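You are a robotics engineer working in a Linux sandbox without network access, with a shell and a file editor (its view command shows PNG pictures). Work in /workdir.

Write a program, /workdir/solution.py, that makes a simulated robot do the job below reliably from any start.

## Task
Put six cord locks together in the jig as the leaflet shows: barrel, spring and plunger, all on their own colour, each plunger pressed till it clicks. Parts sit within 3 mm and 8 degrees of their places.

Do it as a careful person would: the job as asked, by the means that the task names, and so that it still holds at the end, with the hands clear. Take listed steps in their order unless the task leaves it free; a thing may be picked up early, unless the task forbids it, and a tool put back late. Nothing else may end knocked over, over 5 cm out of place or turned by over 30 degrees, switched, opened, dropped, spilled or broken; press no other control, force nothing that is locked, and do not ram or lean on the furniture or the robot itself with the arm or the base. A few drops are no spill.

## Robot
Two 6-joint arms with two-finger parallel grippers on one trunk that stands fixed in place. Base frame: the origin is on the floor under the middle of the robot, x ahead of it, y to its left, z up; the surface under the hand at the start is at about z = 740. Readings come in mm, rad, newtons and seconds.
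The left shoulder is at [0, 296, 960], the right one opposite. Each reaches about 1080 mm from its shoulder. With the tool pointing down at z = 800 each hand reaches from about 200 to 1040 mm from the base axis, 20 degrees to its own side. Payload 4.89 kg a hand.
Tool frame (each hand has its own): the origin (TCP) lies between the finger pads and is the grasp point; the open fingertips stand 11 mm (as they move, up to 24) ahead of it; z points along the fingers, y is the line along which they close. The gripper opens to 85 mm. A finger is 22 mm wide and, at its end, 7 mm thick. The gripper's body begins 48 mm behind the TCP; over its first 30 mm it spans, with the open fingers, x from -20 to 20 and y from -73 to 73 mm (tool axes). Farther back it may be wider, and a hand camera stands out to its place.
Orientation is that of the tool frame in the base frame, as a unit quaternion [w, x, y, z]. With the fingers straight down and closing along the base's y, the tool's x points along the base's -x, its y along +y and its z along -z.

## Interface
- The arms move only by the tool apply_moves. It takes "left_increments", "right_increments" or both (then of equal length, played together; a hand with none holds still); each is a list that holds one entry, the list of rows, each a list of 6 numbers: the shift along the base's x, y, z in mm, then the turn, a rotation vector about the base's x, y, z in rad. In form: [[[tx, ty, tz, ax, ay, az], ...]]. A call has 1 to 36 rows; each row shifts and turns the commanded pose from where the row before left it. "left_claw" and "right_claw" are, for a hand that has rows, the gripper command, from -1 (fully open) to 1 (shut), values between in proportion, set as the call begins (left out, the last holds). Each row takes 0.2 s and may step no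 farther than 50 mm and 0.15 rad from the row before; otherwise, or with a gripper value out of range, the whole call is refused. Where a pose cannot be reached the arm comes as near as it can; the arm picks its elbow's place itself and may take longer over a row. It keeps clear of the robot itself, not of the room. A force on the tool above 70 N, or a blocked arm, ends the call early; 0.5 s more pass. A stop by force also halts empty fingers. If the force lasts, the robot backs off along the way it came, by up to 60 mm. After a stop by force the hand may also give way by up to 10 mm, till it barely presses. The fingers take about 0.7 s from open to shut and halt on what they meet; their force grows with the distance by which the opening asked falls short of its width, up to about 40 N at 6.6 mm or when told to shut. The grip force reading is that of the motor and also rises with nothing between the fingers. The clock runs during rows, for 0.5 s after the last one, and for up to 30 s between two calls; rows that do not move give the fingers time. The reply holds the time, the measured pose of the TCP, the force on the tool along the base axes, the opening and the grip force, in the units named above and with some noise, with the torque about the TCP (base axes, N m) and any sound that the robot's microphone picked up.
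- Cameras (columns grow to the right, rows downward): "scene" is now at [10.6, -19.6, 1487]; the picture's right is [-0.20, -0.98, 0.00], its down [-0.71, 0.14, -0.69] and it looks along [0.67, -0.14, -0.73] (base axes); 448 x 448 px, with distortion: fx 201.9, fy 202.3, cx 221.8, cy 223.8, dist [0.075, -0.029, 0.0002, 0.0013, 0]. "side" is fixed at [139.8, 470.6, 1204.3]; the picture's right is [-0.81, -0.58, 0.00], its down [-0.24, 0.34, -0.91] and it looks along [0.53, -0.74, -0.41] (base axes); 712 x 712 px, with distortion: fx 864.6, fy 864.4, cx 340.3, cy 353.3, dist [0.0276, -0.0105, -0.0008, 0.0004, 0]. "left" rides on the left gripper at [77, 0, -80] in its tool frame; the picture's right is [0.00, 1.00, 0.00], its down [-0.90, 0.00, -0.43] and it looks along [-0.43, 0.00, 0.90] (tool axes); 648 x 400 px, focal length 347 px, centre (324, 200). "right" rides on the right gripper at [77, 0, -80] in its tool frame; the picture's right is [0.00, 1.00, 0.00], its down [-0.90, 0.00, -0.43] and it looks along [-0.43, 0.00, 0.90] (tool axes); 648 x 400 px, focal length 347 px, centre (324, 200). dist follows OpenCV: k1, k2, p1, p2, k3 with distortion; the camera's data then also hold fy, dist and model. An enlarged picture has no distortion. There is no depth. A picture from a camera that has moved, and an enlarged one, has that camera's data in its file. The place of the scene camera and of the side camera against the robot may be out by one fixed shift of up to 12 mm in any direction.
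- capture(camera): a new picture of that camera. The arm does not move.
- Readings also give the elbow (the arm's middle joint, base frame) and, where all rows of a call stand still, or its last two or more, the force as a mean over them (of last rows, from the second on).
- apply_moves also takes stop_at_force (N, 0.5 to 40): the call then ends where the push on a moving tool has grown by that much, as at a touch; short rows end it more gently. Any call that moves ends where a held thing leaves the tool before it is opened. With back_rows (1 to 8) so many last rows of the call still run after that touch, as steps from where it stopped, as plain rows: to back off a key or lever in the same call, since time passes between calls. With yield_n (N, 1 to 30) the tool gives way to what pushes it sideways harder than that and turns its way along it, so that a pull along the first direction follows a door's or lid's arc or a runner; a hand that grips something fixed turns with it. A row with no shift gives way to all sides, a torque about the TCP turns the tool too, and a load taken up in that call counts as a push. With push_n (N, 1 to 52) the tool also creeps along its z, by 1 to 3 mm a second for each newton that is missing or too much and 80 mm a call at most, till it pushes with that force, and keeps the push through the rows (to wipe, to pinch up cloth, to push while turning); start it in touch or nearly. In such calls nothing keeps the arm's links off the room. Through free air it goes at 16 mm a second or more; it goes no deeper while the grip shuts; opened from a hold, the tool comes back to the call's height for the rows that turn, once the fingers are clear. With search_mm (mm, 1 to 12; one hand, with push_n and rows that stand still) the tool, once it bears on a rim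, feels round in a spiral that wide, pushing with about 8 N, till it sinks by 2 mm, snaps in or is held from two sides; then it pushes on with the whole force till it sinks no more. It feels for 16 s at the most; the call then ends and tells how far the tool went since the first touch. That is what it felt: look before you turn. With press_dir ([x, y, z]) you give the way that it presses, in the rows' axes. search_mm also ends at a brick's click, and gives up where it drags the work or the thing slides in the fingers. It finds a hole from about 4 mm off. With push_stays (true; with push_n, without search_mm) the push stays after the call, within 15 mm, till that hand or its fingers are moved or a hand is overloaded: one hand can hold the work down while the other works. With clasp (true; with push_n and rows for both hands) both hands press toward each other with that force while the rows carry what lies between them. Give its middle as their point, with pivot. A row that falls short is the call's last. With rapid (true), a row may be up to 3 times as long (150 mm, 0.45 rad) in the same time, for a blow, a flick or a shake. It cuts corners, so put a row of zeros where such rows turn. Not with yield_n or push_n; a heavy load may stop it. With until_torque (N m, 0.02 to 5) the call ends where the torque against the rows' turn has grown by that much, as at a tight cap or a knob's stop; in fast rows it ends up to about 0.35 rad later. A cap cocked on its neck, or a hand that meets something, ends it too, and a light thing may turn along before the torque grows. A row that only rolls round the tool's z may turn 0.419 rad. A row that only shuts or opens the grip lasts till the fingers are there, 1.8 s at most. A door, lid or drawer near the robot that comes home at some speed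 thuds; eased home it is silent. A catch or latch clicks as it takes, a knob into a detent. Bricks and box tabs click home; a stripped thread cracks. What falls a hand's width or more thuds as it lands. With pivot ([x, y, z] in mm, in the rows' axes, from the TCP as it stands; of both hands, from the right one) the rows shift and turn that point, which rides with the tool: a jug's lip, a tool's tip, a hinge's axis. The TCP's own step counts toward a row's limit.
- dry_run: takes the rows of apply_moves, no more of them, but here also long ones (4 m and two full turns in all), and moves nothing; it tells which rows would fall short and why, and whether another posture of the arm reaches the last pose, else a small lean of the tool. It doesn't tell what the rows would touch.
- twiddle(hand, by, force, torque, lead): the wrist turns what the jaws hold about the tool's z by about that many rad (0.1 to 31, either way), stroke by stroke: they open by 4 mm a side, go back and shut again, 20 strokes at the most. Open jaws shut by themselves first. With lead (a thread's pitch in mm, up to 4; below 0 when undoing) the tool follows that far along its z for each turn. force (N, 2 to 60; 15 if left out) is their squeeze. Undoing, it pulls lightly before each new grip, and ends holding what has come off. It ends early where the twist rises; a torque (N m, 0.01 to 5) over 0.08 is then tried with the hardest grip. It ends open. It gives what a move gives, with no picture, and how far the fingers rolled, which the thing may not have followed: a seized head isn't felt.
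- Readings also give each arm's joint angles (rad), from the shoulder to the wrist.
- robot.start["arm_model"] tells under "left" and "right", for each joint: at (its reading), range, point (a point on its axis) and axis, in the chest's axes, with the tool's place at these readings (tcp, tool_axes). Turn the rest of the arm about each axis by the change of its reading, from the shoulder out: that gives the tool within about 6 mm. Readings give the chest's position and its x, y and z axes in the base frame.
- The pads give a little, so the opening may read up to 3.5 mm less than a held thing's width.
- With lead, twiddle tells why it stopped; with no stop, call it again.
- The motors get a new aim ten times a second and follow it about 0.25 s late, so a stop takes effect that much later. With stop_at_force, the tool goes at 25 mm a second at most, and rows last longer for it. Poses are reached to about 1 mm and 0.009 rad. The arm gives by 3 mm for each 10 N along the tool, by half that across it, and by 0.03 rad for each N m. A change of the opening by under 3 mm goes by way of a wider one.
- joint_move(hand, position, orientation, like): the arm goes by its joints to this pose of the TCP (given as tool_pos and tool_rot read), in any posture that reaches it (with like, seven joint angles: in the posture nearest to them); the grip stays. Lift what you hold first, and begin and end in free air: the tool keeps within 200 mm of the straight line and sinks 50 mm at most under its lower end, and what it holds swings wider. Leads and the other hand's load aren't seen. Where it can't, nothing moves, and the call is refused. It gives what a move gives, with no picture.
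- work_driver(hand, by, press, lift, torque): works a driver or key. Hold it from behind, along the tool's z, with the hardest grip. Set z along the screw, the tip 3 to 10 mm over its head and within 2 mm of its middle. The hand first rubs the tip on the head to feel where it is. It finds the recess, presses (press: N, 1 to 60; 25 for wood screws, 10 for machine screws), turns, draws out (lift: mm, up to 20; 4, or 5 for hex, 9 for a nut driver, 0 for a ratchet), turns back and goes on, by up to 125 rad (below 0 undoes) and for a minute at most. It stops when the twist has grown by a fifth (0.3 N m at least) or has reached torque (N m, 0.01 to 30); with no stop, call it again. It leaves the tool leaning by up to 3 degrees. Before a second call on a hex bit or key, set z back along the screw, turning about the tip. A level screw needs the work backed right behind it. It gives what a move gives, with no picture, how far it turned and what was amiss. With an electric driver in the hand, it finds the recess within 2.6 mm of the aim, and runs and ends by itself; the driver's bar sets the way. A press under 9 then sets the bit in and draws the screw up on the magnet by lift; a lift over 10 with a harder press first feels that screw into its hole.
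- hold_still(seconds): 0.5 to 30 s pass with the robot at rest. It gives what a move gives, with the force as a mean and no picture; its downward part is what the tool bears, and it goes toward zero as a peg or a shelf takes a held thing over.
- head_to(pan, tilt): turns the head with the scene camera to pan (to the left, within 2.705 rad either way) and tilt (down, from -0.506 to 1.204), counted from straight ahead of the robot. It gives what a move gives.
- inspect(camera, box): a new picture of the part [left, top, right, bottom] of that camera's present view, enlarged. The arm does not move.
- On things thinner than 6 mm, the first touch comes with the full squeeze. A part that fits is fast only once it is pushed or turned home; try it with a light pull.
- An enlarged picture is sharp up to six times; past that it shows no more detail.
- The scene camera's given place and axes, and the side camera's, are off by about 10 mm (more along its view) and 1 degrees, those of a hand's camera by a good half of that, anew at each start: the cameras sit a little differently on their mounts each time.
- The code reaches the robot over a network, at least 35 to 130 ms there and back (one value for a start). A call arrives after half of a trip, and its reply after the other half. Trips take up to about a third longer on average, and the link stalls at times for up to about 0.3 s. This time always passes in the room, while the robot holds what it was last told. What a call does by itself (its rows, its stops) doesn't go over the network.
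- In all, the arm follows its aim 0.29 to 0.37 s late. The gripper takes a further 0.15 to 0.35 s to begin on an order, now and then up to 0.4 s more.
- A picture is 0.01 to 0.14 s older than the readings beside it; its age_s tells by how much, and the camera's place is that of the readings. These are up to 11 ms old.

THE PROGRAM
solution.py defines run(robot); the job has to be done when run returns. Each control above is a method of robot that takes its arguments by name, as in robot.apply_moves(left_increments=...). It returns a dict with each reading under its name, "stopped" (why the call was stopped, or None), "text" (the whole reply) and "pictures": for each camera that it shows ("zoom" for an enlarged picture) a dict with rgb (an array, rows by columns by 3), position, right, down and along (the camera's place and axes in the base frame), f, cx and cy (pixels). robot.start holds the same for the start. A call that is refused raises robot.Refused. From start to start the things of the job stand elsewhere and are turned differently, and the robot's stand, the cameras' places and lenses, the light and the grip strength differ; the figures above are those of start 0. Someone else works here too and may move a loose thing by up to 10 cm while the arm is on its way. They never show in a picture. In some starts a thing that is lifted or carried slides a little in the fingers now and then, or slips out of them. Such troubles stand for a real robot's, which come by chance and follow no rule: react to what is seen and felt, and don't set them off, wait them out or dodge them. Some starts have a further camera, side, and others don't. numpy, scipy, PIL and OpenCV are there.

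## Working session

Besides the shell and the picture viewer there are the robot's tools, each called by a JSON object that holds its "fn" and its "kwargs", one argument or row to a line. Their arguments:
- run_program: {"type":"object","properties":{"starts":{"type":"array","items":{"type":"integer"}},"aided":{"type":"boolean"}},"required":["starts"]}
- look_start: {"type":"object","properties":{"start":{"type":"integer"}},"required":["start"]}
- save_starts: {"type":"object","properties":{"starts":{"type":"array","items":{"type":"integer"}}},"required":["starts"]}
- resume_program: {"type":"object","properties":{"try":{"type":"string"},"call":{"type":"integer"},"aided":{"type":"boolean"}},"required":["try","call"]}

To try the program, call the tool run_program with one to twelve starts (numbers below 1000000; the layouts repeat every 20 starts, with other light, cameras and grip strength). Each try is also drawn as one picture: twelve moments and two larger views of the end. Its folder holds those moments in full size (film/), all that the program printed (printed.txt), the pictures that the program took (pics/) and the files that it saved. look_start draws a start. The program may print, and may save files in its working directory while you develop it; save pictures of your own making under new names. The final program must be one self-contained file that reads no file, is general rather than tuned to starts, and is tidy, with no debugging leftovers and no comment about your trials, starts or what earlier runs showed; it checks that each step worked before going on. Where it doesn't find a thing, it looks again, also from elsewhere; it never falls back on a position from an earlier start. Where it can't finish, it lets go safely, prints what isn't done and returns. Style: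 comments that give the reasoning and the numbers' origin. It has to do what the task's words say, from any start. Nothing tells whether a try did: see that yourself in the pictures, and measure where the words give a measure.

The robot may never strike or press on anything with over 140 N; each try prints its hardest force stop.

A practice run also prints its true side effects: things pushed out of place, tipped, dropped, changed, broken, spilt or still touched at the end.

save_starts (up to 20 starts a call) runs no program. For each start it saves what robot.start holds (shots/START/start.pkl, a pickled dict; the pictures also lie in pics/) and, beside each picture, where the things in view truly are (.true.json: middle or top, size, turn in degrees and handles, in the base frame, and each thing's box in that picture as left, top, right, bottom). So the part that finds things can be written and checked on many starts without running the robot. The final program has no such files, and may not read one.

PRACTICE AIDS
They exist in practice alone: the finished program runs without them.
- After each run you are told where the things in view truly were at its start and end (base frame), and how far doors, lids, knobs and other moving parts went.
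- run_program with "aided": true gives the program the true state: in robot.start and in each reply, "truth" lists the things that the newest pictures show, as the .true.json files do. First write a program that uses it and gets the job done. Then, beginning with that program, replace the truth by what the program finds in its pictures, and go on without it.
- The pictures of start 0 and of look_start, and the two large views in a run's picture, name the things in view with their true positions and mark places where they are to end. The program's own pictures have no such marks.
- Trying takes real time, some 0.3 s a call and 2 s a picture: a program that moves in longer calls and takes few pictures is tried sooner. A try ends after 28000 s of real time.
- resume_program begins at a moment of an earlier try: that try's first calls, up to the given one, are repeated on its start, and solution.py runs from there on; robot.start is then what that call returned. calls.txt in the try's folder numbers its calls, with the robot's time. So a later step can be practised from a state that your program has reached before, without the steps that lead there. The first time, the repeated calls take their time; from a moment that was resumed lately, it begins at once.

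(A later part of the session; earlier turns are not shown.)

{"fn": "run_program", "kwargs": {
  "starts": [13,8,3,14,15,5,7,12,16,17,18,19],
  "aided": true
}}

```text
start 13: the program ran to its end; ended at 1906 s after 738 calls; force stops 0; side effects: none; picture: runs/017_start13/film.png
truly, at the start (base frame, mm): lock barrel middle [518.0, 133.0, 758.0], turned 111.0 degrees; barrel spring middle [474.0, 118.0, 750.0], turned -180.0 degrees; lock barrel middle [806.0, -203.0, 758.0], turned 77.0 degrees; barrel spring middle [611.0, -71.0, 750.0], turned 4.0 degrees; lock barrel middle [503.0, 61.0, 758.0], turned -150.0 degrees; barrel spring middle [496.0, -228.0, 750.0], turned 99.0 degrees; lock barrel middle [473.0, 9.0, 758.0], turned 14.0 degrees; barrel spring middle [783.0, -157.0, 750.0], turned 110.0 degrees; lock barrel middle [737.0, -70.0, 758.0], turned -60.0 degrees; barrel spring middle [485.0, -207.0, 745.0], turned 156.0 degrees; lock barrel middle [808.0, -34.0, 758.0], turned 71.0 degrees; barrel spring middle [582.0, -259.0, 750.0], turned 16.0 degrees; oval plunger middle [546.0, -315.0, 754.0], turned -31.0 degrees; oval plunger middle [698.0, -484.0, 758.0], turned 2.0 degrees; oval plunger middle [753.0, -472.0, 758.0], turned 148.0 degrees; oval plunger middle [774.0, -308.0, 754.0], turned -163.0 degrees
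truly, at the end (base frame, mm): lock barrel middle [721.0, -128.0, 764.0], turned 89.0 degrees; barrel spring middle [826.0, 9.0, 750.0], turned -180.0 degrees; lock barrel middle [669.0, -180.0, 764.0], turned 91.0 degrees; barrel spring middle [605.0, -300.0, 750.0], turned 3.0 degrees; lock barrel middle [721.0, -232.0, 764.0], turned -91.0 degrees; barrel spring middle [494.0, -271.0, 750.0], turned 100.0 degrees; lock barrel middle [669.0, -128.0, 764.0], turned 91.0 degrees; barrel spring middle [795.0, -121.0, 750.0], turned 109.0 degrees; lock barrel middle [721.0, -180.0, 764.0], turned -89.0 degrees; barrel spring middle [486.0, -320.0, 750.0], turned 97.0 degrees; lock barrel middle [669.0, -232.0, 764.0], turned 90.0 degrees; barrel spring middle [655.0, -310.0, 750.0], turned 15.0 degrees; oval plunger middle [546.0, -315.0, 754.0], turned -31.0 degrees; oval plunger middle [698.0, -484.0, 758.0], turned 2.0 degrees; oval plunger middle [753.0, -472.0, 758.0], turned 148.0 degrees; oval plunger middle [774.0, -308.0, 754.0], turned -163.0 degrees
739 Not done: the spring of a black lock, the plunger of a black lock, the spring of a black lock, the plunger of a black lock, the spring of a blue lock, the plunger of a blue lock, the spring of a blue lock, the plunger of a blue lock, the spring of a red lock, the plunger of a red lock, the spring of a red lock, the plunger of a red lock.

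start 8: the program ran to its end; ended at 2098 s after 808 calls; force stops 0; side effects: none; picture: runs/017_start8/film.png
truly, at the start (base frame, mm): lock barrel middle [577.0, -70.0, 758.0], turned -25.0 degrees; barrel spring middle [426.0, -249.0, 750.0], turned 162.0 degrees; lock barrel middle [494.0, -89.0, 758.0], turned 165.0 degrees; barrel spring middle [760.0, -271.0, 750.0], turned 36.0 degrees; lock barrel middle [457.0, -7.0, 758.0], turned 125.0 degrees; barrel spring middle [756.0, -441.0, 750.0], turned 82.0 degrees; lock barrel middle [422.0, -204.0, 758.0], turned -82.0 degrees; barrel spring middle [752.0, -230.0, 750.0], turned -57.0 degrees; lock barrel middle [647.0, 22.0, 762.0], turned 126.0 degrees; barrel spring middle [737.0, -173.0, 750.0], turned 139.0 degrees; lock barrel middle [647.0, 68.0, 762.0], turned -90.0 degrees; barrel spring middle [571.0, -207.0, 745.0], turned -54.0 degrees; oval plunger middle [561.0, -420.0, 758.0], turned -31.0 degrees; oval plunger middle [709.0, -415.0, 758.0], turned -89.0 degrees; oval plunger middle [511.0, -532.0, 754.0], turned 149.0 degrees; oval plunger middle [439.0, -345.0, 754.0], turned -5.0 degrees
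truly, at the end (base frame, mm): lock barrel middle [619.0, -128.0, 764.0], turned -88.0 degrees; barrel spring middle [455.0, 9.0, 750.0], turned 160.0 degrees; lock barrel middle [619.0, -180.0, 764.0], turned 90.0 degrees; barrel spring middle [515.0, -31.0, 750.0], turned 37.0 degrees; lock barrel middle [671.0, -232.0, 764.0], turned 89.0 degrees; barrel spring middle [734.0, -69.0, 750.0], turned 81.0 degrees; lock barrel middle [671.0, -128.0, 764.0], turned -91.0 degrees; barrel spring middle [505.0, 19.0, 750.0], turned -56.0 degrees; lock barrel middle [671.0, -180.0, 764.0], turned 89.0 degrees; barrel spring middle [435.0, -120.0, 750.0], turned 138.0 degrees; lock barrel middle [619.0, -232.0, 764.0], turned -89.0 degrees; barrel spring middle [465.0, -39.0, 750.0], turned 25.0 degrees; oval plunger middle [561.0, -420.0, 758.0], turned -31.0 degrees; oval plunger middle [709.0, -415.0, 758.0], turned -89.0 degrees; oval plunger middle [511.0, -532.0, 754.0], turned 149.0 degrees; oval plunger middle [439.0, -345.0, 754.0], turned -5.0 degrees
809 Not done: the spring of a black lock, the plunger of a black lock, the spring of a black lock, the plunger of a black lock, the spring of a blue lock, the plunger of a blue lock, the spring of a blue lock, the plunger of a blue lock, the spring of a red lock, the plunger of a red lock, the spring of a red lock, the plunger of a red lock.

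start 3: the program ran to its end; ended at 1005 s after 599 calls; force stops 0; side effects: none; picture: runs/017_start3/film.png
truly, at the start (base frame, mm): lock barrel middle [667.0, 161.0, 758.0], turned -127.0 degrees; barrel spring middle [417.0, -409.0, 750.0], turned 69.0 degrees; lock barrel middle [464.0, 3.0, 758.0], turned -110.0 degrees; barrel spring middle [608.0, -94.0, 750.0], turned -51.0 degrees; lock barrel middle [445.0, -45.0, 758.0], turned -91.0 degrees; barrel spring middle [755.0, -412.0, 750.0], turned 1.0 degrees; lock barrel middle [599.0, 35.0, 762.0], turned -38.0 degrees; barrel spring middle [783.0, -23.0, 750.0], turned 169.0 degrees; lock barrel middle [766.0, -81.0, 758.0], turned 74.0 degrees; barrel spring middle [566.0, -283.0, 750.0], turned -78.0 degrees; lock barrel middle [423.0, -121.0, 758.0], turned -33.0 degrees; barrel spring middle [425.0, -328.0, 750.0], turned 49.0 degrees; oval plunger middle [741.0, -292.0, 754.0], turned 158.0 degrees; oval plunger middle [497.0, -527.0, 754.0], turned 177.0 degrees; oval plunger middle [419.0, -452.0, 754.0], turned -125.0 degrees; oval plunger middle [583.0, -247.0, 754.0], turned 65.0 degrees
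truly, at the end (base frame, mm): lock barrel middle [671.0, -128.0, 764.0], turned -90.0 degrees; barrel spring middle [619.0, -128.0, 758.0], turned 57.0 degrees; lock barrel middle [671.0, -180.0, 764.0], turned -91.0 degrees; barrel spring middle [619.0, -232.0, 758.0], turned -45.0 degrees; lock barrel middle [671.0, -232.0, 764.0], turned -90.0 degrees; barrel spring middle [671.0, -129.0, 758.0], turned 16.0 degrees; lock barrel middle [619.0, -128.0, 764.0], turned -90.0 degrees; barrel spring middle [618.0, -180.0, 758.0], turned 177.0 degrees; lock barrel middle [619.0, -180.0, 764.0], turned 90.0 degrees; barrel spring middle [671.0, -232.0, 758.0], turned -91.0 degrees; lock barrel middle [619.0, -232.0, 764.0], turned -90.0 degrees; barrel spring middle [671.0, -180.0, 758.0], turned 41.0 degrees; oval plunger middle [671.0, -128.0, 783.0], turned 90.0 degrees; oval plunger middle [671.0, -180.0, 783.0], turned 90.0 degrees; oval plunger middle [671.0, -232.0, 783.0], turned -90.0 degrees; oval plunger middle [619.0, -128.0, 783.0], turned 90.0 degrees
600 All six cord locks are put together.

start 14: the program ran to its end; ended at 1935 s after 767 calls; force stops 0; side effects: none; picture: runs/017_start14/film.png
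truly, at the start (base frame, mm): lock barrel middle [579.0, -239.0, 758.0], turned 31.0 degrees; barrel spring middle [622.0, -234.0, 756.0], turned 67.0 degrees; lock barrel middle [416.0, -272.0, 758.0], turned -164.0 degrees; barrel spring middle [499.0, -386.0, 750.0], turned 16.0 degrees; lock barrel middle [472.0, 9.0, 758.0], turned -88.0 degrees; barrel spring middle [572.0, -642.0, 750.0], turned 24.0 degrees; lock barrel middle [512.0, -172.0, 758.0], turned 131.0 degrees; barrel spring middle [767.0, -360.0, 750.0], turned -83.0 degrees; lock barrel middle [424.0, -218.0, 758.0], turned 86.0 degrees; barrel spring middle [779.0, -158.0, 750.0], turned -10.0 degrees; lock barrel middle [474.0, -115.0, 758.0], turned 20.0 degrees; barrel spring middle [557.0, -168.0, 750.0], turned 43.0 degrees; oval plunger middle [750.0, -192.0, 754.0], turned 8.0 degrees; oval plunger middle [532.0, -516.0, 758.0], turned -101.0 degrees; oval plunger middle [465.0, -438.0, 754.0], turned -75.0 degrees; oval plunger middle [723.0, -342.0, 754.0], turned 107.0 degrees
truly, at the end (base frame, mm): lock barrel middle [671.0, -228.0, 764.0], turned 90.0 degrees; barrel spring middle [775.0, -250.0, 750.0], turned 68.0 degrees; lock barrel middle [619.0, -280.0, 764.0], turned -90.0 degrees; barrel spring middle [465.0, -81.0, 750.0], turned 17.0 degrees; lock barrel middle [671.0, -332.0, 764.0], turned -91.0 degrees; barrel spring middle [465.0, -501.0, 750.0], turned 23.0 degrees; lock barrel middle [619.0, -228.0, 764.0], turned 91.0 degrees; barrel spring middle [785.0, -109.0, 750.0], turned -83.0 degrees; lock barrel middle [671.0, -280.0, 764.0], turned 90.0 degrees; barrel spring middle [776.0, -51.0, 750.0], turned -9.0 degrees; lock barrel middle [619.0, -332.0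, 764.0], turned 91.0 degrees; barrel spring middle [434.0, -371.0, 750.0], turned 43.0 degrees; oval plunger middle [750.0, -192.0, 754.0], turned 8.0 degrees; oval plunger middle [532.0, -516.0, 758.0], turned -101.0 degrees; oval plunger middle [465.0, -438.0, 754.0], turned -75.0 degrees; oval plunger middle [723.0, -342.0, 754.0], turned 107.0 degrees
768 Not done: the spring of a black lock, the plunger of a black lock, the spring of a black lock, the plunger of a black lock, the spring of a blue lock, the plunger of a blue lock, the spring of a blue lock, the plunger of a blue lock, the spring of a red lock, the plunger of a red lock, the spring of a red lock, the plunger of a red lock.

start 15: the program ran to its end; ended at 3793 s after 1653 calls; force stops 0; side effects: none; picture: runs/017_start15/film.png
truly, at the start (base frame, mm): lock barrel middle [676.0, 81.0, 762.0], turned -15.0 degrees; barrel spring middle [573.0, -445.0, 750.0], turned 54.0 degrees; lock barrel middle [558.0, -28.0, 758.0], turned 130.0 degrees; barrel spring middle [752.0, -263.0, 754.0], turned 25.0 degrees; lock barrel middle [857.0, -202.0, 758.0], turned 48.0 degrees; barrel spring middle [555.0, -85.0, 750.0], turned -37.0 degrees; lock barrel middle [541.0, 86.0, 758.0], turned -156.0 degrees; barrel spring middle [630.0, -292.0, 750.0], turned 141.0 degrees; lock barrel middle [860.0, 34.0, 758.0], turned -110.0 degrees; barrel spring middle [517.0, -355.0, 750.0], turned 12.0 degrees; lock barrel middle [635.0, -69.0, 758.0], turned -53.0 degrees; barrel spring middle [574.0, -275.0, 750.0], turned 173.0 degrees; oval plunger middle [609.0, -527.0, 754.0], turned 130.0 degrees; oval plunger middle [899.0, -465.0, 754.0], turned 129.0 degrees; oval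 plunger middle [535.0, -242.0, 754.0], turned -42.0 degrees; oval plunger middle [624.0, -351.0, 758.0], turned -57.0 degrees
truly, at the end (base frame, mm): lock barrel middle [719.0, -128.0, 764.0], turned -88.0 degrees; barrel spring middle [885.0, -88.0, 750.0], turned 86.0 degrees; lock barrel middle [719.0, -180.0, 764.0], turned 90.0 degrees; barrel spring middle [752.0, -263.0, 754.0], turned 25.0 degrees; lock barrel middle [719.0, -232.0, 764.0], turned 88.0 degrees; barrel spring middle [846.0, -290.0, 750.0], turned -38.0 degrees; lock barrel middle [771.0, -128.0, 764.0], turned -90.0 degrees; barrel spring middle [847.0, -232.0, 750.0], turned 142.0 degrees; lock barrel middle [771.0, -180.0, 764.0], turned -90.0 degrees; barrel spring middle [846.0, -180.0, 750.0], turned 11.0 degrees; lock barrel middle [771.0, -232.0, 764.0], turned -90.0 degrees; barrel spring middle [845.0, -129.0, 750.0], turned 172.0 degrees; oval plunger middle [609.0, -527.0, 754.0], turned 130.0 degrees; oval plunger middle [899.0, -465.0, 754.0], turned 129.0 degrees; oval plunger middle [535.0, -242.0, 754.0], turned -42.0 degrees; oval plunger middle [624.0, -351.0, 758.0], turned -57.0 degrees
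347 Looking again, as the steel spring is no longer where it was.
476 Looking again, as the steel spring is no longer where it was.
1654 Not done: the spring of a black lock, the plunger of a black lock, the spring of a black lock, the plunger of a black lock, the spring of a blue lock, the plunger of a blue lock, the spring of a blue lock, the plunger of a blue lock, the spring of a red lock, the plunger of a red lock, the spring of a red lock, the plunger of a red lock.

start 5: the program ran to its end; ended at 3978 s after 1855 calls; force stops 0; side effects: none; picture: runs/017_start5/film.png
truly, at the start (base frame, mm): lock barrel middle [560.0, -285.0, 758.0], turned 162.0 degrees; barrel spring middle [540.0, -79.0, 750.0], turned -140.0 degrees; lock barrel middle [485.0, 30.0, 758.0], turned -31.0 degrees; barrel spring middle [485.0, -343.0, 750.0], turned 117.0 degrees; lock barrel middle [603.0, -11.0, 762.0], turned 12.0 degrees; barrel spring middle [729.0, -158.0, 750.0], turned 166.0 degrees; lock barrel middle [661.0, 156.0, 758.0], turned -80.0 degrees; barrel spring middle [751.0, -94.0, 750.0], turned -134.0 degrees; lock barrel middle [468.0, -48.0, 758.0], turned 113.0 degrees; barrel spring middle [562.0, -246.0, 750.0], turned -95.0 degrees; lock barrel middle [706.0, -87.0, 758.0], turned 13.0 degrees; barrel spring middle [468.0, -311.0, 750.0], turned 77.0 degrees; oval plunger middle [639.0, -298.0, 754.0], turned 85.0 degrees; oval plunger middle [568.0, -521.0, 754.0], turned 177.0 degrees; oval plunger middle [774.0, -212.0, 754.0], turned -19.0 degrees; oval plunger middle [464.0, -394.0, 754.0], turned -137.0 degrees
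truly, at the end (base frame, mm): lock barrel middle [619.0, -128.0, 764.0], turned 90.0 degrees; barrel spring middle [436.0, -101.0, 750.0], turned -141.0 degrees; lock barrel middle [671.0, -180.0, 764.0], turned -92.0 degrees; barrel spring middle [786.0, 29.0, 750.0], turned 116.0 degrees; lock barrel middle [671.0, -232.0, 764.0], turned 91.0 degrees; barrel spring middle [473.0, -60.0, 750.0], turned 166.0 degrees; lock barrel middle [671.0, -128.0, 764.0], turned -90.0 degrees; barrel spring middle [775.0, -389.0, 750.0], turned -134.0 degrees; lock barrel middle [619.0, -180.0, 764.0], turned 91.0 degrees; barrel spring middle [466.0, -10.0, 750.0], turned -95.0 degrees; lock barrel middle [782.0, -48.0, 754.0], turned -27.0 degrees; barrel spring middle [435.0, -260.0, 750.0], turned 76.0 degrees; oval plunger middle [746.0, -100.0, 754.0], turned 85.0 degrees; oval plunger middle [568.0, -521.0, 754.0], turned 177.0 degrees; oval plunger middle [774.0, -212.0, 754.0], turned -19.0 degrees; oval plunger middle [464.0, -394.0, 754.0], turned -137.0 degrees
142 Looking again, as the black barrel has slipped.
219 Looking again, as the black barrel is not in the fingers.
268 The black barrel has slid in the fingers and is taken afresh.
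292 The black barrel has slid in the fingers and is taken afresh.
337 The blue barrel has slid in the fingers and is taken afresh.
399 The red barrel has slid in the fingers and is taken afresh.
466 Looking again, as a part is not where it was put down.
613 Looking again, as a part is not where it was put down.
1043 Looking again, as the black barrel is no longer where it was.
1856 Not done: the barrel of a black lock, the spring of a black lock, the plunger of a black lock, the spring of a black lock, the plunger of a black lock, the spring of a blue lock, the plunger of a blue lock, the spring of a blue lock, the plunger of a blue lock, the spring of a red lock, the plunger of a red lock, the spring of a red lock, the plunger of a red lock.

start 7: the program ran to its end; ended at 2781 s after 1831 calls; force stops 0; side effects: none; picture: runs/017_start7/film.png
truly, at the start (base frame, mm): lock barrel middle [706.0, -105.0, 758.0], turned 177.0 degrees; barrel spring middle [556.0, -314.0, 750.0], turned -75.0 degrees; lock barrel middle [435.0, -116.0, 758.0], turned -71.0 degrees; barrel spring middle [404.0, -165.0, 750.0], turned 143.0 degrees; lock barrel middle [504.0, -49.0, 762.0], turned 170.0 degrees; barrel spring middle [406.0, -51.0, 750.0], turned -39.0 degrees; lock barrel middle [415.0, 5.0, 758.0], turned -180.0 degrees; barrel spring middle [681.0, -146.0, 750.0], turned 6.0 degrees; lock barrel middle [650.0, 103.0, 758.0], turned -106.0 degrees; barrel spring middle [545.0, -129.0, 750.0], turned 160.0 degrees; lock barrel middle [494.0, 64.0, 762.0], turned -11.0 degrees; barrel spring middle [513.0, -129.0, 750.0], turned -46.0 degrees; oval plunger middle [699.0, -251.0, 754.0], turned -129.0 degrees; oval plunger middle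 [704.0, -493.0, 754.0], turned -27.0 degrees; oval plunger middle [419.0, -357.0, 754.0], turned 140.0 degrees; oval plunger middle [665.0, -338.0, 754.0], turned -35.0 degrees
truly, at the end (base frame, mm): lock barrel middle [706.0, -105.0, 758.0], turned 177.0 degrees; barrel spring middle [556.0, -314.0, 750.0], turned -75.0 degrees; lock barrel middle [435.0, -116.0, 758.0], turned -71.0 degrees; barrel spring middle [404.0, -165.0, 750.0], turned 143.0 degrees; lock barrel middle [569.0, -282.0, 764.0], turned 90.0 degrees; barrel spring middle [406.0, -51.0, 750.0], turned -39.0 degrees; lock barrel middle [415.0, 5.0, 758.0], turned -180.0 degrees; barrel spring middle [681.0, -146.0, 750.0], turned 6.0 degrees; lock barrel middle [650.0, 103.0, 758.0], turned -106.0 degrees; barrel spring middle [545.0, -129.0, 750.0], turned 160.0 degrees; lock barrel middle [494.0, 64.0, 762.0], turned -11.0 degrees; barrel spring middle [513.0, -129.0, 750.0], turned -46.0 degrees; oval plunger middle [699.0, -251.0, 754.0], turned -129.0 degrees; oval plunger middle [704.0, -493.0, 754.0], turned -27.0 degrees; oval plunger middle [419.0, -357.0, 754.0], turned 140.0 degrees; oval plunger middle [665.0, -338.0, 754.0], turned -35.0 degrees
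 no longer where it was.
299 Looking again, as the black barrel is no longer where it was.
334 Looking again, as the black barrel is no longer where it was.
469 Looking again, as the black barrel is no longer where it was.
504 Looking again, as the black barrel is no longer where it was.
635 Looking again, as the black barrel is no longer where it was.
670 Looking again, as the black barrel is no longer where it was.
705 Looking again, as the black barrel is no longer where it was.
740 Looking again, as the black barrel is no longer where it was.
775 Looking again, as the black barrel is no longer where it was.
810 Looking again, as the black barrel is no longer where it was.
845 Looking again, as the black barrel is no longer where it was.
880 Looking again, as the black barrel is no longer where it was.
915 Looking again, as the black barrel is no longer where it was.
950 Looking again, as the black barrel is no longer where it was.
1081 Looking again, as the black barrel is no longer where it was.
1116 Looking again, as the black barrel is no longer where it was.
1151 Looking again, as the black barrel is no longer where it was.
1186 Looking again, as the black barrel is no longer where it was.
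1221 Looking again, as the black barrel is no longer where it was.
1256 Looking again, as the black barrel is no longer where it was.
1291 Looking again, as the black barrel is no longer where it was.
1326 Looking again, as the black barrel is no longer where it was.
1361 Looking again, as the black barrel is no longer where it was.
1396 Looking again, as the black barrel is no longer where it was.
1527 Looking again, as the black barrel is no longer where it was.
1562 Looking again, as the black barrel is no longer where it was.
1597 Looking again, as the black barrel is no longer where it was.
1632 Looking again, as the black barrel is no longer where it was.
1667 Looking again, as the black barrel is no longer where it was.
1798 Looking again, as the black barrel is no longer where it was.
1832 Not done: the spring of a black lock, the plunger of a black lock, the barrel of a black lock, the spring of a black lock, the plunger of a black lock, the barrel of a blue lock, the spring of a blue lock, the plunger of a blue lock, the barrel of a blue lock, the spring of a blue lock, the plunger of a blue lock, the barrel of a red lock, the spring of a red lock, the plunger of a red lock, the barrel of a red lock, the spring of a red lock, the plunger of a red lock.

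start 12: the program ran to its end; ended at 1908 s after 744 calls; force stops 0; side effects: none; picture: runs/017_start12/film.png
truly, at the start (base frame, mm): lock barrel middle [836.0, -186.0, 758.0], turned -34.0 degrees; barrel spring middle [664.0, -297.0, 750.0], turned 159.0 degrees; lock barrel middle [716.0, -76.0, 762.0], turned -33.0 degrees; barrel spring middle [583.0, -191.0, 750.0], turned 134.0 degrees; lock barrel middle [645.0, -87.0, 762.0], turned -79.0 degrees; barrel spring middle [663.0, -174.0, 750.0], turned -114.0 degrees; lock barrel middle [535.0, -126.0, 758.0], turned 49.0 degrees; barrel spring middle [574.0, -140.0, 750.0], turned 165.0 degrees; lock barrel middle [623.0, 81.0, 758.0], turned -98.0 degrees; barrel spring middle [623.0, -389.0, 750.0], turned -151.0 degrees; lock barrel middle [541.0, -354.0, 758.0], turned 30.0 degrees; barrel spring middle [518.0, -393.0, 750.0], turned 172.0 degrees; oval plunger middle [588.0, -387.0, 754.0], turned -91.0 degrees; oval plunger middle [524.0, -446.0, 754.0], turned -10.0 degrees; oval plunger middle [528.0, -245.0, 754.0], turned -10.0 degrees; oval plunger middle [541.0, -294.0, 754.0], turned -149.0 degrees
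truly, at the end (base frame, mm): lock barrel middle [719.0, -228.0, 764.0], turned -89.0 degrees; barrel spring middle [845.0, -259.0, 750.0], turned 159.0 degrees; lock barrel middle [719.0, -280.0, 764.0], turned -90.0 degrees; barrel spring middle [555.0, -61.0, 750.0], turned 135.0 degrees; lock barrel middle [771.0, -332.0, 764.0], turned -90.0 degrees; barrel spring middle [875.0, -420.0, 750.0], turned -113.0 degrees; lock barrel middle [771.0, -228.0, 764.0], turned 90.0 degrees; barrel spring middle [565.0, -10.0, 750.0], turned 165.0 degrees; lock barrel middle [771.0, -280.0, 764.0], turned -90.0 degrees; barrel spring middle [845.0, -372.0, 750.0], turned -152.0 degrees; lock barrel middle [719.0, -332.0, 764.0], turned 90.0 degrees; barrel spring middle [565.0, -500.0, 750.0], turned 173.0 degrees; oval plunger middle [518.0, -345.0, 754.0], turned -92.0 degrees; oval plunger middle [524.0, -446.0, 754.0], turned -10.0 degrees; oval plunger middle [528.0, -245.0, 754.0], turned -10.0 degrees; oval plunger middle [541.0, -294.0, 754.0], turned -149.0 degrees
745 Not done: the spring of a black lock, the plunger of a black lock, the spring of a black lock, the plunger of a black lock, the spring of a blue lock, the plunger of a blue lock, the spring of a blue lock, the plunger of a blue lock, the spring of a red lock, the plunger of a red lock, the spring of a red lock, the plunger of a red lock.

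start 16: the program ran to its end; ended at 1011 s after 608 calls; force stops 0; side effects: none; picture: runs/017_start16/film.png
truly, at the start (base frame, mm): lock barrel middle [647.0, 56.0, 762.0], turned -169.0 degrees; barrel spring middle [787.0, -142.0, 750.0], turned -25.0 degrees; lock barrel middle [475.0, -18.0, 758.0], turned 107.0 degrees; barrel spring middle [797.0, -258.0, 750.0], turned -55.0 degrees; lock barrel middle [490.0, -184.0, 758.0], turned -80.0 degrees; barrel spring middle [481.0, -268.0, 750.0], turned 151.0 degrees; lock barrel middle [840.0, 86.0, 758.0], turned 17.0 degrees; barrel spring middle [477.0, -67.0, 750.0], turned -167.0 degrees; lock barrel middle [520.0, 145.0, 758.0], turned 133.0 degrees; barrel spring middle [564.0, -84.0, 750.0], turned 51.0 degrees; lock barrel middle [817.0, 40.0, 758.0], turned -53.0 degrees; barrel spring middle [493.0, 93.0, 750.0], turned -154.0 degrees; oval plunger middle [626.0, -119.0, 754.0], turned 157.0 degrees; oval plunger middle [833.0, -143.0, 754.0], turned 39.0 degrees; oval plunger middle [823.0, -202.0, 754.0], turned -118.0 degrees; oval plunger middle [708.0, -443.0, 758.0], turned -33.0 degrees
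truly, at the end (base frame, mm): lock barrel middle [669.0, -128.0, 764.0], turned -88.0 degrees; barrel spring middle [669.0, -232.0, 758.0], turned -42.0 degrees; lock barrel middle [669.0, -180.0, 764.0], turned 90.0 degrees; barrel spring middle [722.0, -232.0, 758.0], turned -47.0 degrees; lock barrel middle [669.0, -232.0, 764.0], turned -91.0 degrees; barrel spring middle [721.0, -180.0, 758.0], turned 137.0 degrees; lock barrel middle [721.0, -128.0, 764.0], turned 90.0 degrees; barrel spring middle [669.0, -128.0, 758.0], turned -149.0 degrees; lock barrel middle [721.0, -180.0, 764.0], turned 90.0 degrees; barrel spring middle [668.0, -180.0, 758.0], turned 69.0 degrees; lock barrel middle [721.0, -232.0, 764.0], turned -90.0 degrees; barrel spring middle [721.0, -129.0, 758.0], turned -139.0 degrees; oval plunger middle [669.0, -128.0, 783.0], turned 91.0 degrees; oval plunger middle [669.0, -180.0, 783.0], turned 90.0 degrees; oval plunger middle [669.0, -232.0, 783.0], turned -91.0 degrees; oval plunger middle [721.0, -128.0, 783.0], turned -90.0 degrees
146 Looking again, as the black barrel is not in the fingers.
609 All six cord locks are put together.

start 17: the program ran to its end; ended at 4893 s after 2838 calls; force stops 0; side effects: none; picture: runs/017_start17/film.png
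truly, at the start (base frame, mm): lock barrel middle [747.0, -46.0, 762.0], turned -50.0 degrees; barrel spring middle [504.0, -440.0, 750.0], turned 45.0 degrees; lock barrel middle [465.0, -279.0, 758.0], turned -140.0 degrees; barrel spring middle [811.0, -311.0, 750.0], turned -37.0 degrees; lock barrel middle [619.0, -164.0, 758.0], turned 128.0 degrees; barrel spring middle [476.0, -341.0, 750.0], turned 155.0 degrees; lock barrel middle [750.0, 1.0, 762.0], turned -5.0 degrees; barrel spring middle [566.0, -383.0, 750.0], turned -43.0 degrees; lock barrel middle [716.0, 69.0, 758.0], turned -89.0 degrees; barrel spring middle [476.0, -221.0, 750.0], turned 98.0 degrees; lock barrel middle [600.0, -100.0, 762.0], turned -51.0 degrees; barrel spring middle [771.0, -295.0, 750.0], turned 16.0 degrees; oval plunger middle [518.0, -384.0, 754.0], turned -50.0 degrees; oval plunger middle [673.0, -412.0, 754.0], turned 139.0 degrees; oval plunger middle [787.0, -395.0, 754.0], turned -17.0 degrees; oval plunger middle [660.0, -461.0, 758.0], turned 169.0 degrees
truly, at the end (base frame, mm): lock barrel middle [747.0, -46.0, 762.0], turned -50.0 degrees; barrel spring middle [504.0, -440.0, 750.0], turned 45.0 degrees; lock barrel middle [669.0, -280.0, 764.0], turned -91.0 degrees; barrel spring middle [811.0, -311.0, 750.0], turned -37.0 degrees; lock barrel middle [669.0, -332.0, 764.0], turned 89.0 degrees; barrel spring middle [476.0, -341.0, 750.0], turned 155.0 degrees; lock barrel middle [750.0, 1.0, 762.0], turned -5.0 degrees; barrel spring middle [566.0, -383.0, 750.0], turned -43.0 degrees; lock barrel middle [730.0, -227.0, 766.0], turned -82.0 degrees; barrel spring middle [476.0, -221.0, 750.0], turned 98.0 degrees; lock barrel middle [715.0, -284.0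, 767.0], turned 118.0 degrees; barrel spring middle [771.0, -295.0, 750.0], turned 16.0 degrees; oval plunger middle [518.0, -384.0, 754.0], turned -50.0 degrees; oval plunger middle [673.0, -412.0, 754.0], turned 139.0 degrees; oval plunger middle [787.0, -395.0, 754.0], turned -17.0 degrees; oval plunger middle [660.0, -461.0, 758.0], turned 169.0 degrees
165 Looking again, as the black barrel has slipped.
466 Looking again, as the blue barrel is not in the fingers.
784 Looking again, as the black barrel is not in its place.
1110 Looking again, as something is in the hand's way.
1326 Looking again, as something is in the hand's way.
1378 Looking again, as something is in the hand's way.
1431 Looking again, as something is in the hand's way.
1482 Looking again, as something is in the hand's way.
1534 Looking again, as something is in the hand's way.
1587 Looking again, as something is in the hand's way.
1639 Looking again, as something is in the hand's way.
1690 Looking again, as something is in the hand's way.
1743 Looking again, as something is in the hand's way.
1795 Looking again, as something is in the hand's way.
1848 Looking again, as something is in the hand's way.
1901 Looking again, as something is in the hand's way.
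1953 Looking again, as something is in the hand's way.
2006 Looking again, as something is in the hand's way.
2059 Looking again, as something is in the hand's way.
2110 Looking again, as the blue barrel has slipped.
2155 Looking again, as something is in the hand's way.
2209 Looking again, as something is in the hand's way.
2260 Looking again, as something is in the hand's way.
2312 Looking again, as something is in the hand's way.
2363 Looking again, as something is in the hand's way.
2416 Looking again, as something is in the hand's way.
2468 Looking again, as something is in the hand's way.
2521 Looking again, as something is in the hand's way.
2573 Looking again, as something is in the hand's way.
2625 Looking again, as something is in the hand's way.
2676 Looking again, as something is in the hand's way.
2728 Looking again, as something is in the hand's way.
2782 Looking again, as something is in the hand's way.
2835 Looking again, as something is in the hand's way.
2839 Not done: the spring of a black lock, the plunger of a black lock, the barrel of a black lock, the spring of a black lock, the plunger of a black lock, the spring of a blue lock, the plunger of a blue lock, the barrel of a blue lock, the spring of a blue lock, the plunger of a blue lock, the barrel of a red lock, the spring of a red lock, the plunger of a red lock, the barrel of a red lock, the spring of a red lock, the plunger of a red lock.

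start 18: the program ran to its end; ended at 2092 s after 836 calls; force stops 0; side effects: none; picture: runs/017_start18/film.png
truly, at the start (base frame, mm): lock barrel middle [483.0, -101.0, 758.0], turned -153.0 degrees; barrel spring middle [685.0, -143.0, 750.0], turned -164.0 degrees; lock barrel middle [579.0, -170.0, 758.0], turned 138.0 degrees; barrel spring middle [567.0, -120.0, 750.0], turned -72.0 degrees; lock barrel middle [579.0, -243.0, 758.0], turned 94.0 degrees; barrel spring middle [523.0, -396.0, 750.0], turned 154.0 degrees; lock barrel middle [796.0, -156.0, 758.0], turned -178.0 degrees; barrel spring middle [429.0, -268.0, 750.0], turned 65.0 degrees; lock barrel middle [592.0, -383.0, 758.0], turned -20.0 degrees; barrel spring middle [412.0, -364.0, 750.0], turned 96.0 degrees; lock barrel middle [667.0, 49.0, 762.0], turned 156.0 degrees; barrel spring middle [453.0, -373.0, 750.0], turned -112.0 degrees; oval plunger middle [441.0, -425.0, 754.0], turned 145.0 degrees; oval plunger middle [784.0, -448.0, 754.0], turned -100.0 degrees; oval plunger middle [774.0, -216.0, 754.0], turned -34.0 degrees; oval plunger middle [747.0, -374.0, 754.0], turned 89.0 degrees
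truly, at the end (base frame, mm): lock barrel middle [671.0, -228.0, 764.0], turned -90.0 degrees; barrel spring middle [545.0, -159.0, 750.0], turned -163.0 degrees; lock barrel middle [671.0, -280.0, 764.0], turned 90.0 degrees; barrel spring middle [464.0, -169.0, 750.0], turned -73.0 degrees; lock barrel middle [619.0, -332.0, 764.0], turned 89.0 degrees; barrel spring middle [774.0, -317.0, 750.0], turned 154.0 degrees; lock barrel middle [619.0, -228.0, 764.0], turned -91.0 degrees; barrel spring middle [747.0, -281.0, 750.0], turned 64.0 degrees; lock barrel middle [619.0, -280.0, 764.0], turned -90.0 degrees; barrel spring middle [544.0, -89.0, 750.0], turned 98.0 degrees; lock barrel middle [671.0, -332.0, 764.0], turned 90.0 degrees; barrel spring middle [486.0, -390.0, 750.0], turned -112.0 degrees; oval plunger middle [441.0, -425.0, 754.0], turned 145.0 degrees; oval plunger middle [784.0, -448.0, 754.0], turned -100.0 degrees; oval plunger middle [774.0, -216.0, 754.0], turned -34.0 degrees; oval plunger middle [747.0, -374.0, 754.0], turned 89.0 degrees
162 Looking again, as the black barrel is not in the fingers.
837 Not done: the spring of a black lock, the plunger of a black lock, the spring of a black lock, the plunger of a black lock, the spring of a blue lock, the plunger of a blue lock, the spring of a blue lock, the plunger of a blue lock, the spring of a red lock, the plunger of a red lock, the spring of a red lock, the plunger of a red lock.

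start 19: the program ran to its end; ended at 2013 s after 758 calls; force stops 0; side effects: none; picture: runs/017_start19/film.png
truly, at the start (base frame, mm): lock barrel middle [864.0, -21.0, 758.0], turned -118.0 degrees; barrel spring middle [646.0, -171.0, 750.0], turned -84.0 degrees; lock barrel middle [581.0, -168.0, 758.0], turned 120.0 degrees; barrel spring middle [852.0, -392.0, 750.0], turned -128.0 degrees; lock barrel middle [833.0, -268.0, 758.0], turned 132.0 degrees; barrel spring middle [875.0, -297.0, 750.0], turned -113.0 degrees; lock barrel middle [674.0, -325.0, 758.0], turned -112.0 degrees; barrel spring middle [582.0, -5.0, 750.0], turned 29.0 degrees; lock barrel middle [635.0, 107.0, 758.0], turned 83.0 degrees; barrel spring middle [545.0, -251.0, 750.0], turned 53.0 degrees; lock barrel middle [821.0, -210.0, 758.0], turned 0.0 degrees; barrel spring middle [734.0, -619.0, 750.0], turned 89.0 degrees; oval plunger middle [549.0, -529.0, 754.0], turned -109.0 degrees; oval plunger middle [773.0, -462.0, 758.0], turned -177.0 degrees; oval plunger middle [901.0, -587.0, 754.0], turned 73.0 degrees; oval plunger middle [522.0, -412.0, 754.0], turned 47.0 degrees
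truly, at the end (base frame, mm): lock barrel middle [771.0, -228.0, 764.0], turned -90.0 degrees; barrel spring middle [565.0, -99.0, 750.0], turned -84.0 degrees; lock barrel middle [719.0, -280.0, 764.0], turned 88.0 degrees; barrel spring middle [875.0, -440.0, 750.0], turned -128.0 degrees; lock barrel middle [719.0, -332.0, 764.0], turned 90.0 degrees; barrel spring middle [865.0, -329.0, 750.0], turned -113.0 degrees; lock barrel middle [719.0, -228.0, 764.0], turned -91.0 degrees; barrel spring middle [876.0, -100.0, 750.0], turned 30.0 degrees; lock barrel middle [771.0, -281.0, 764.0], turned 90.0 degrees; barrel spring middle [876.0, -52.0, 750.0], turned 52.0 degrees; lock barrel middle [771.0, -333.0, 764.0], turned -90.0 degrees; barrel spring middle [565.0, -450.0, 750.0], turned 88.0 degrees; oval plunger middle [549.0, -529.0, 754.0], turned -109.0 degrees; oval plunger middle [773.0, -462.0, 758.0], turned -177.0 degrees; oval plunger middle [901.0, -587.0, 754.0], turned 73.0 degrees; oval plunger middle [522.0, -412.0, 754.0], turned 47.0 degrees
759 Not done: the spring of a black lock, the plunger of a black lock, the spring of a black lock, the plunger of a black lock, the spring of a blue lock, the plunger of a blue lock, the spring of a blue lock, the plunger of a blue lock, the spring of a red lock, the plunger of a red lock, the spring of a red lock, the plunger of a red lock.
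```

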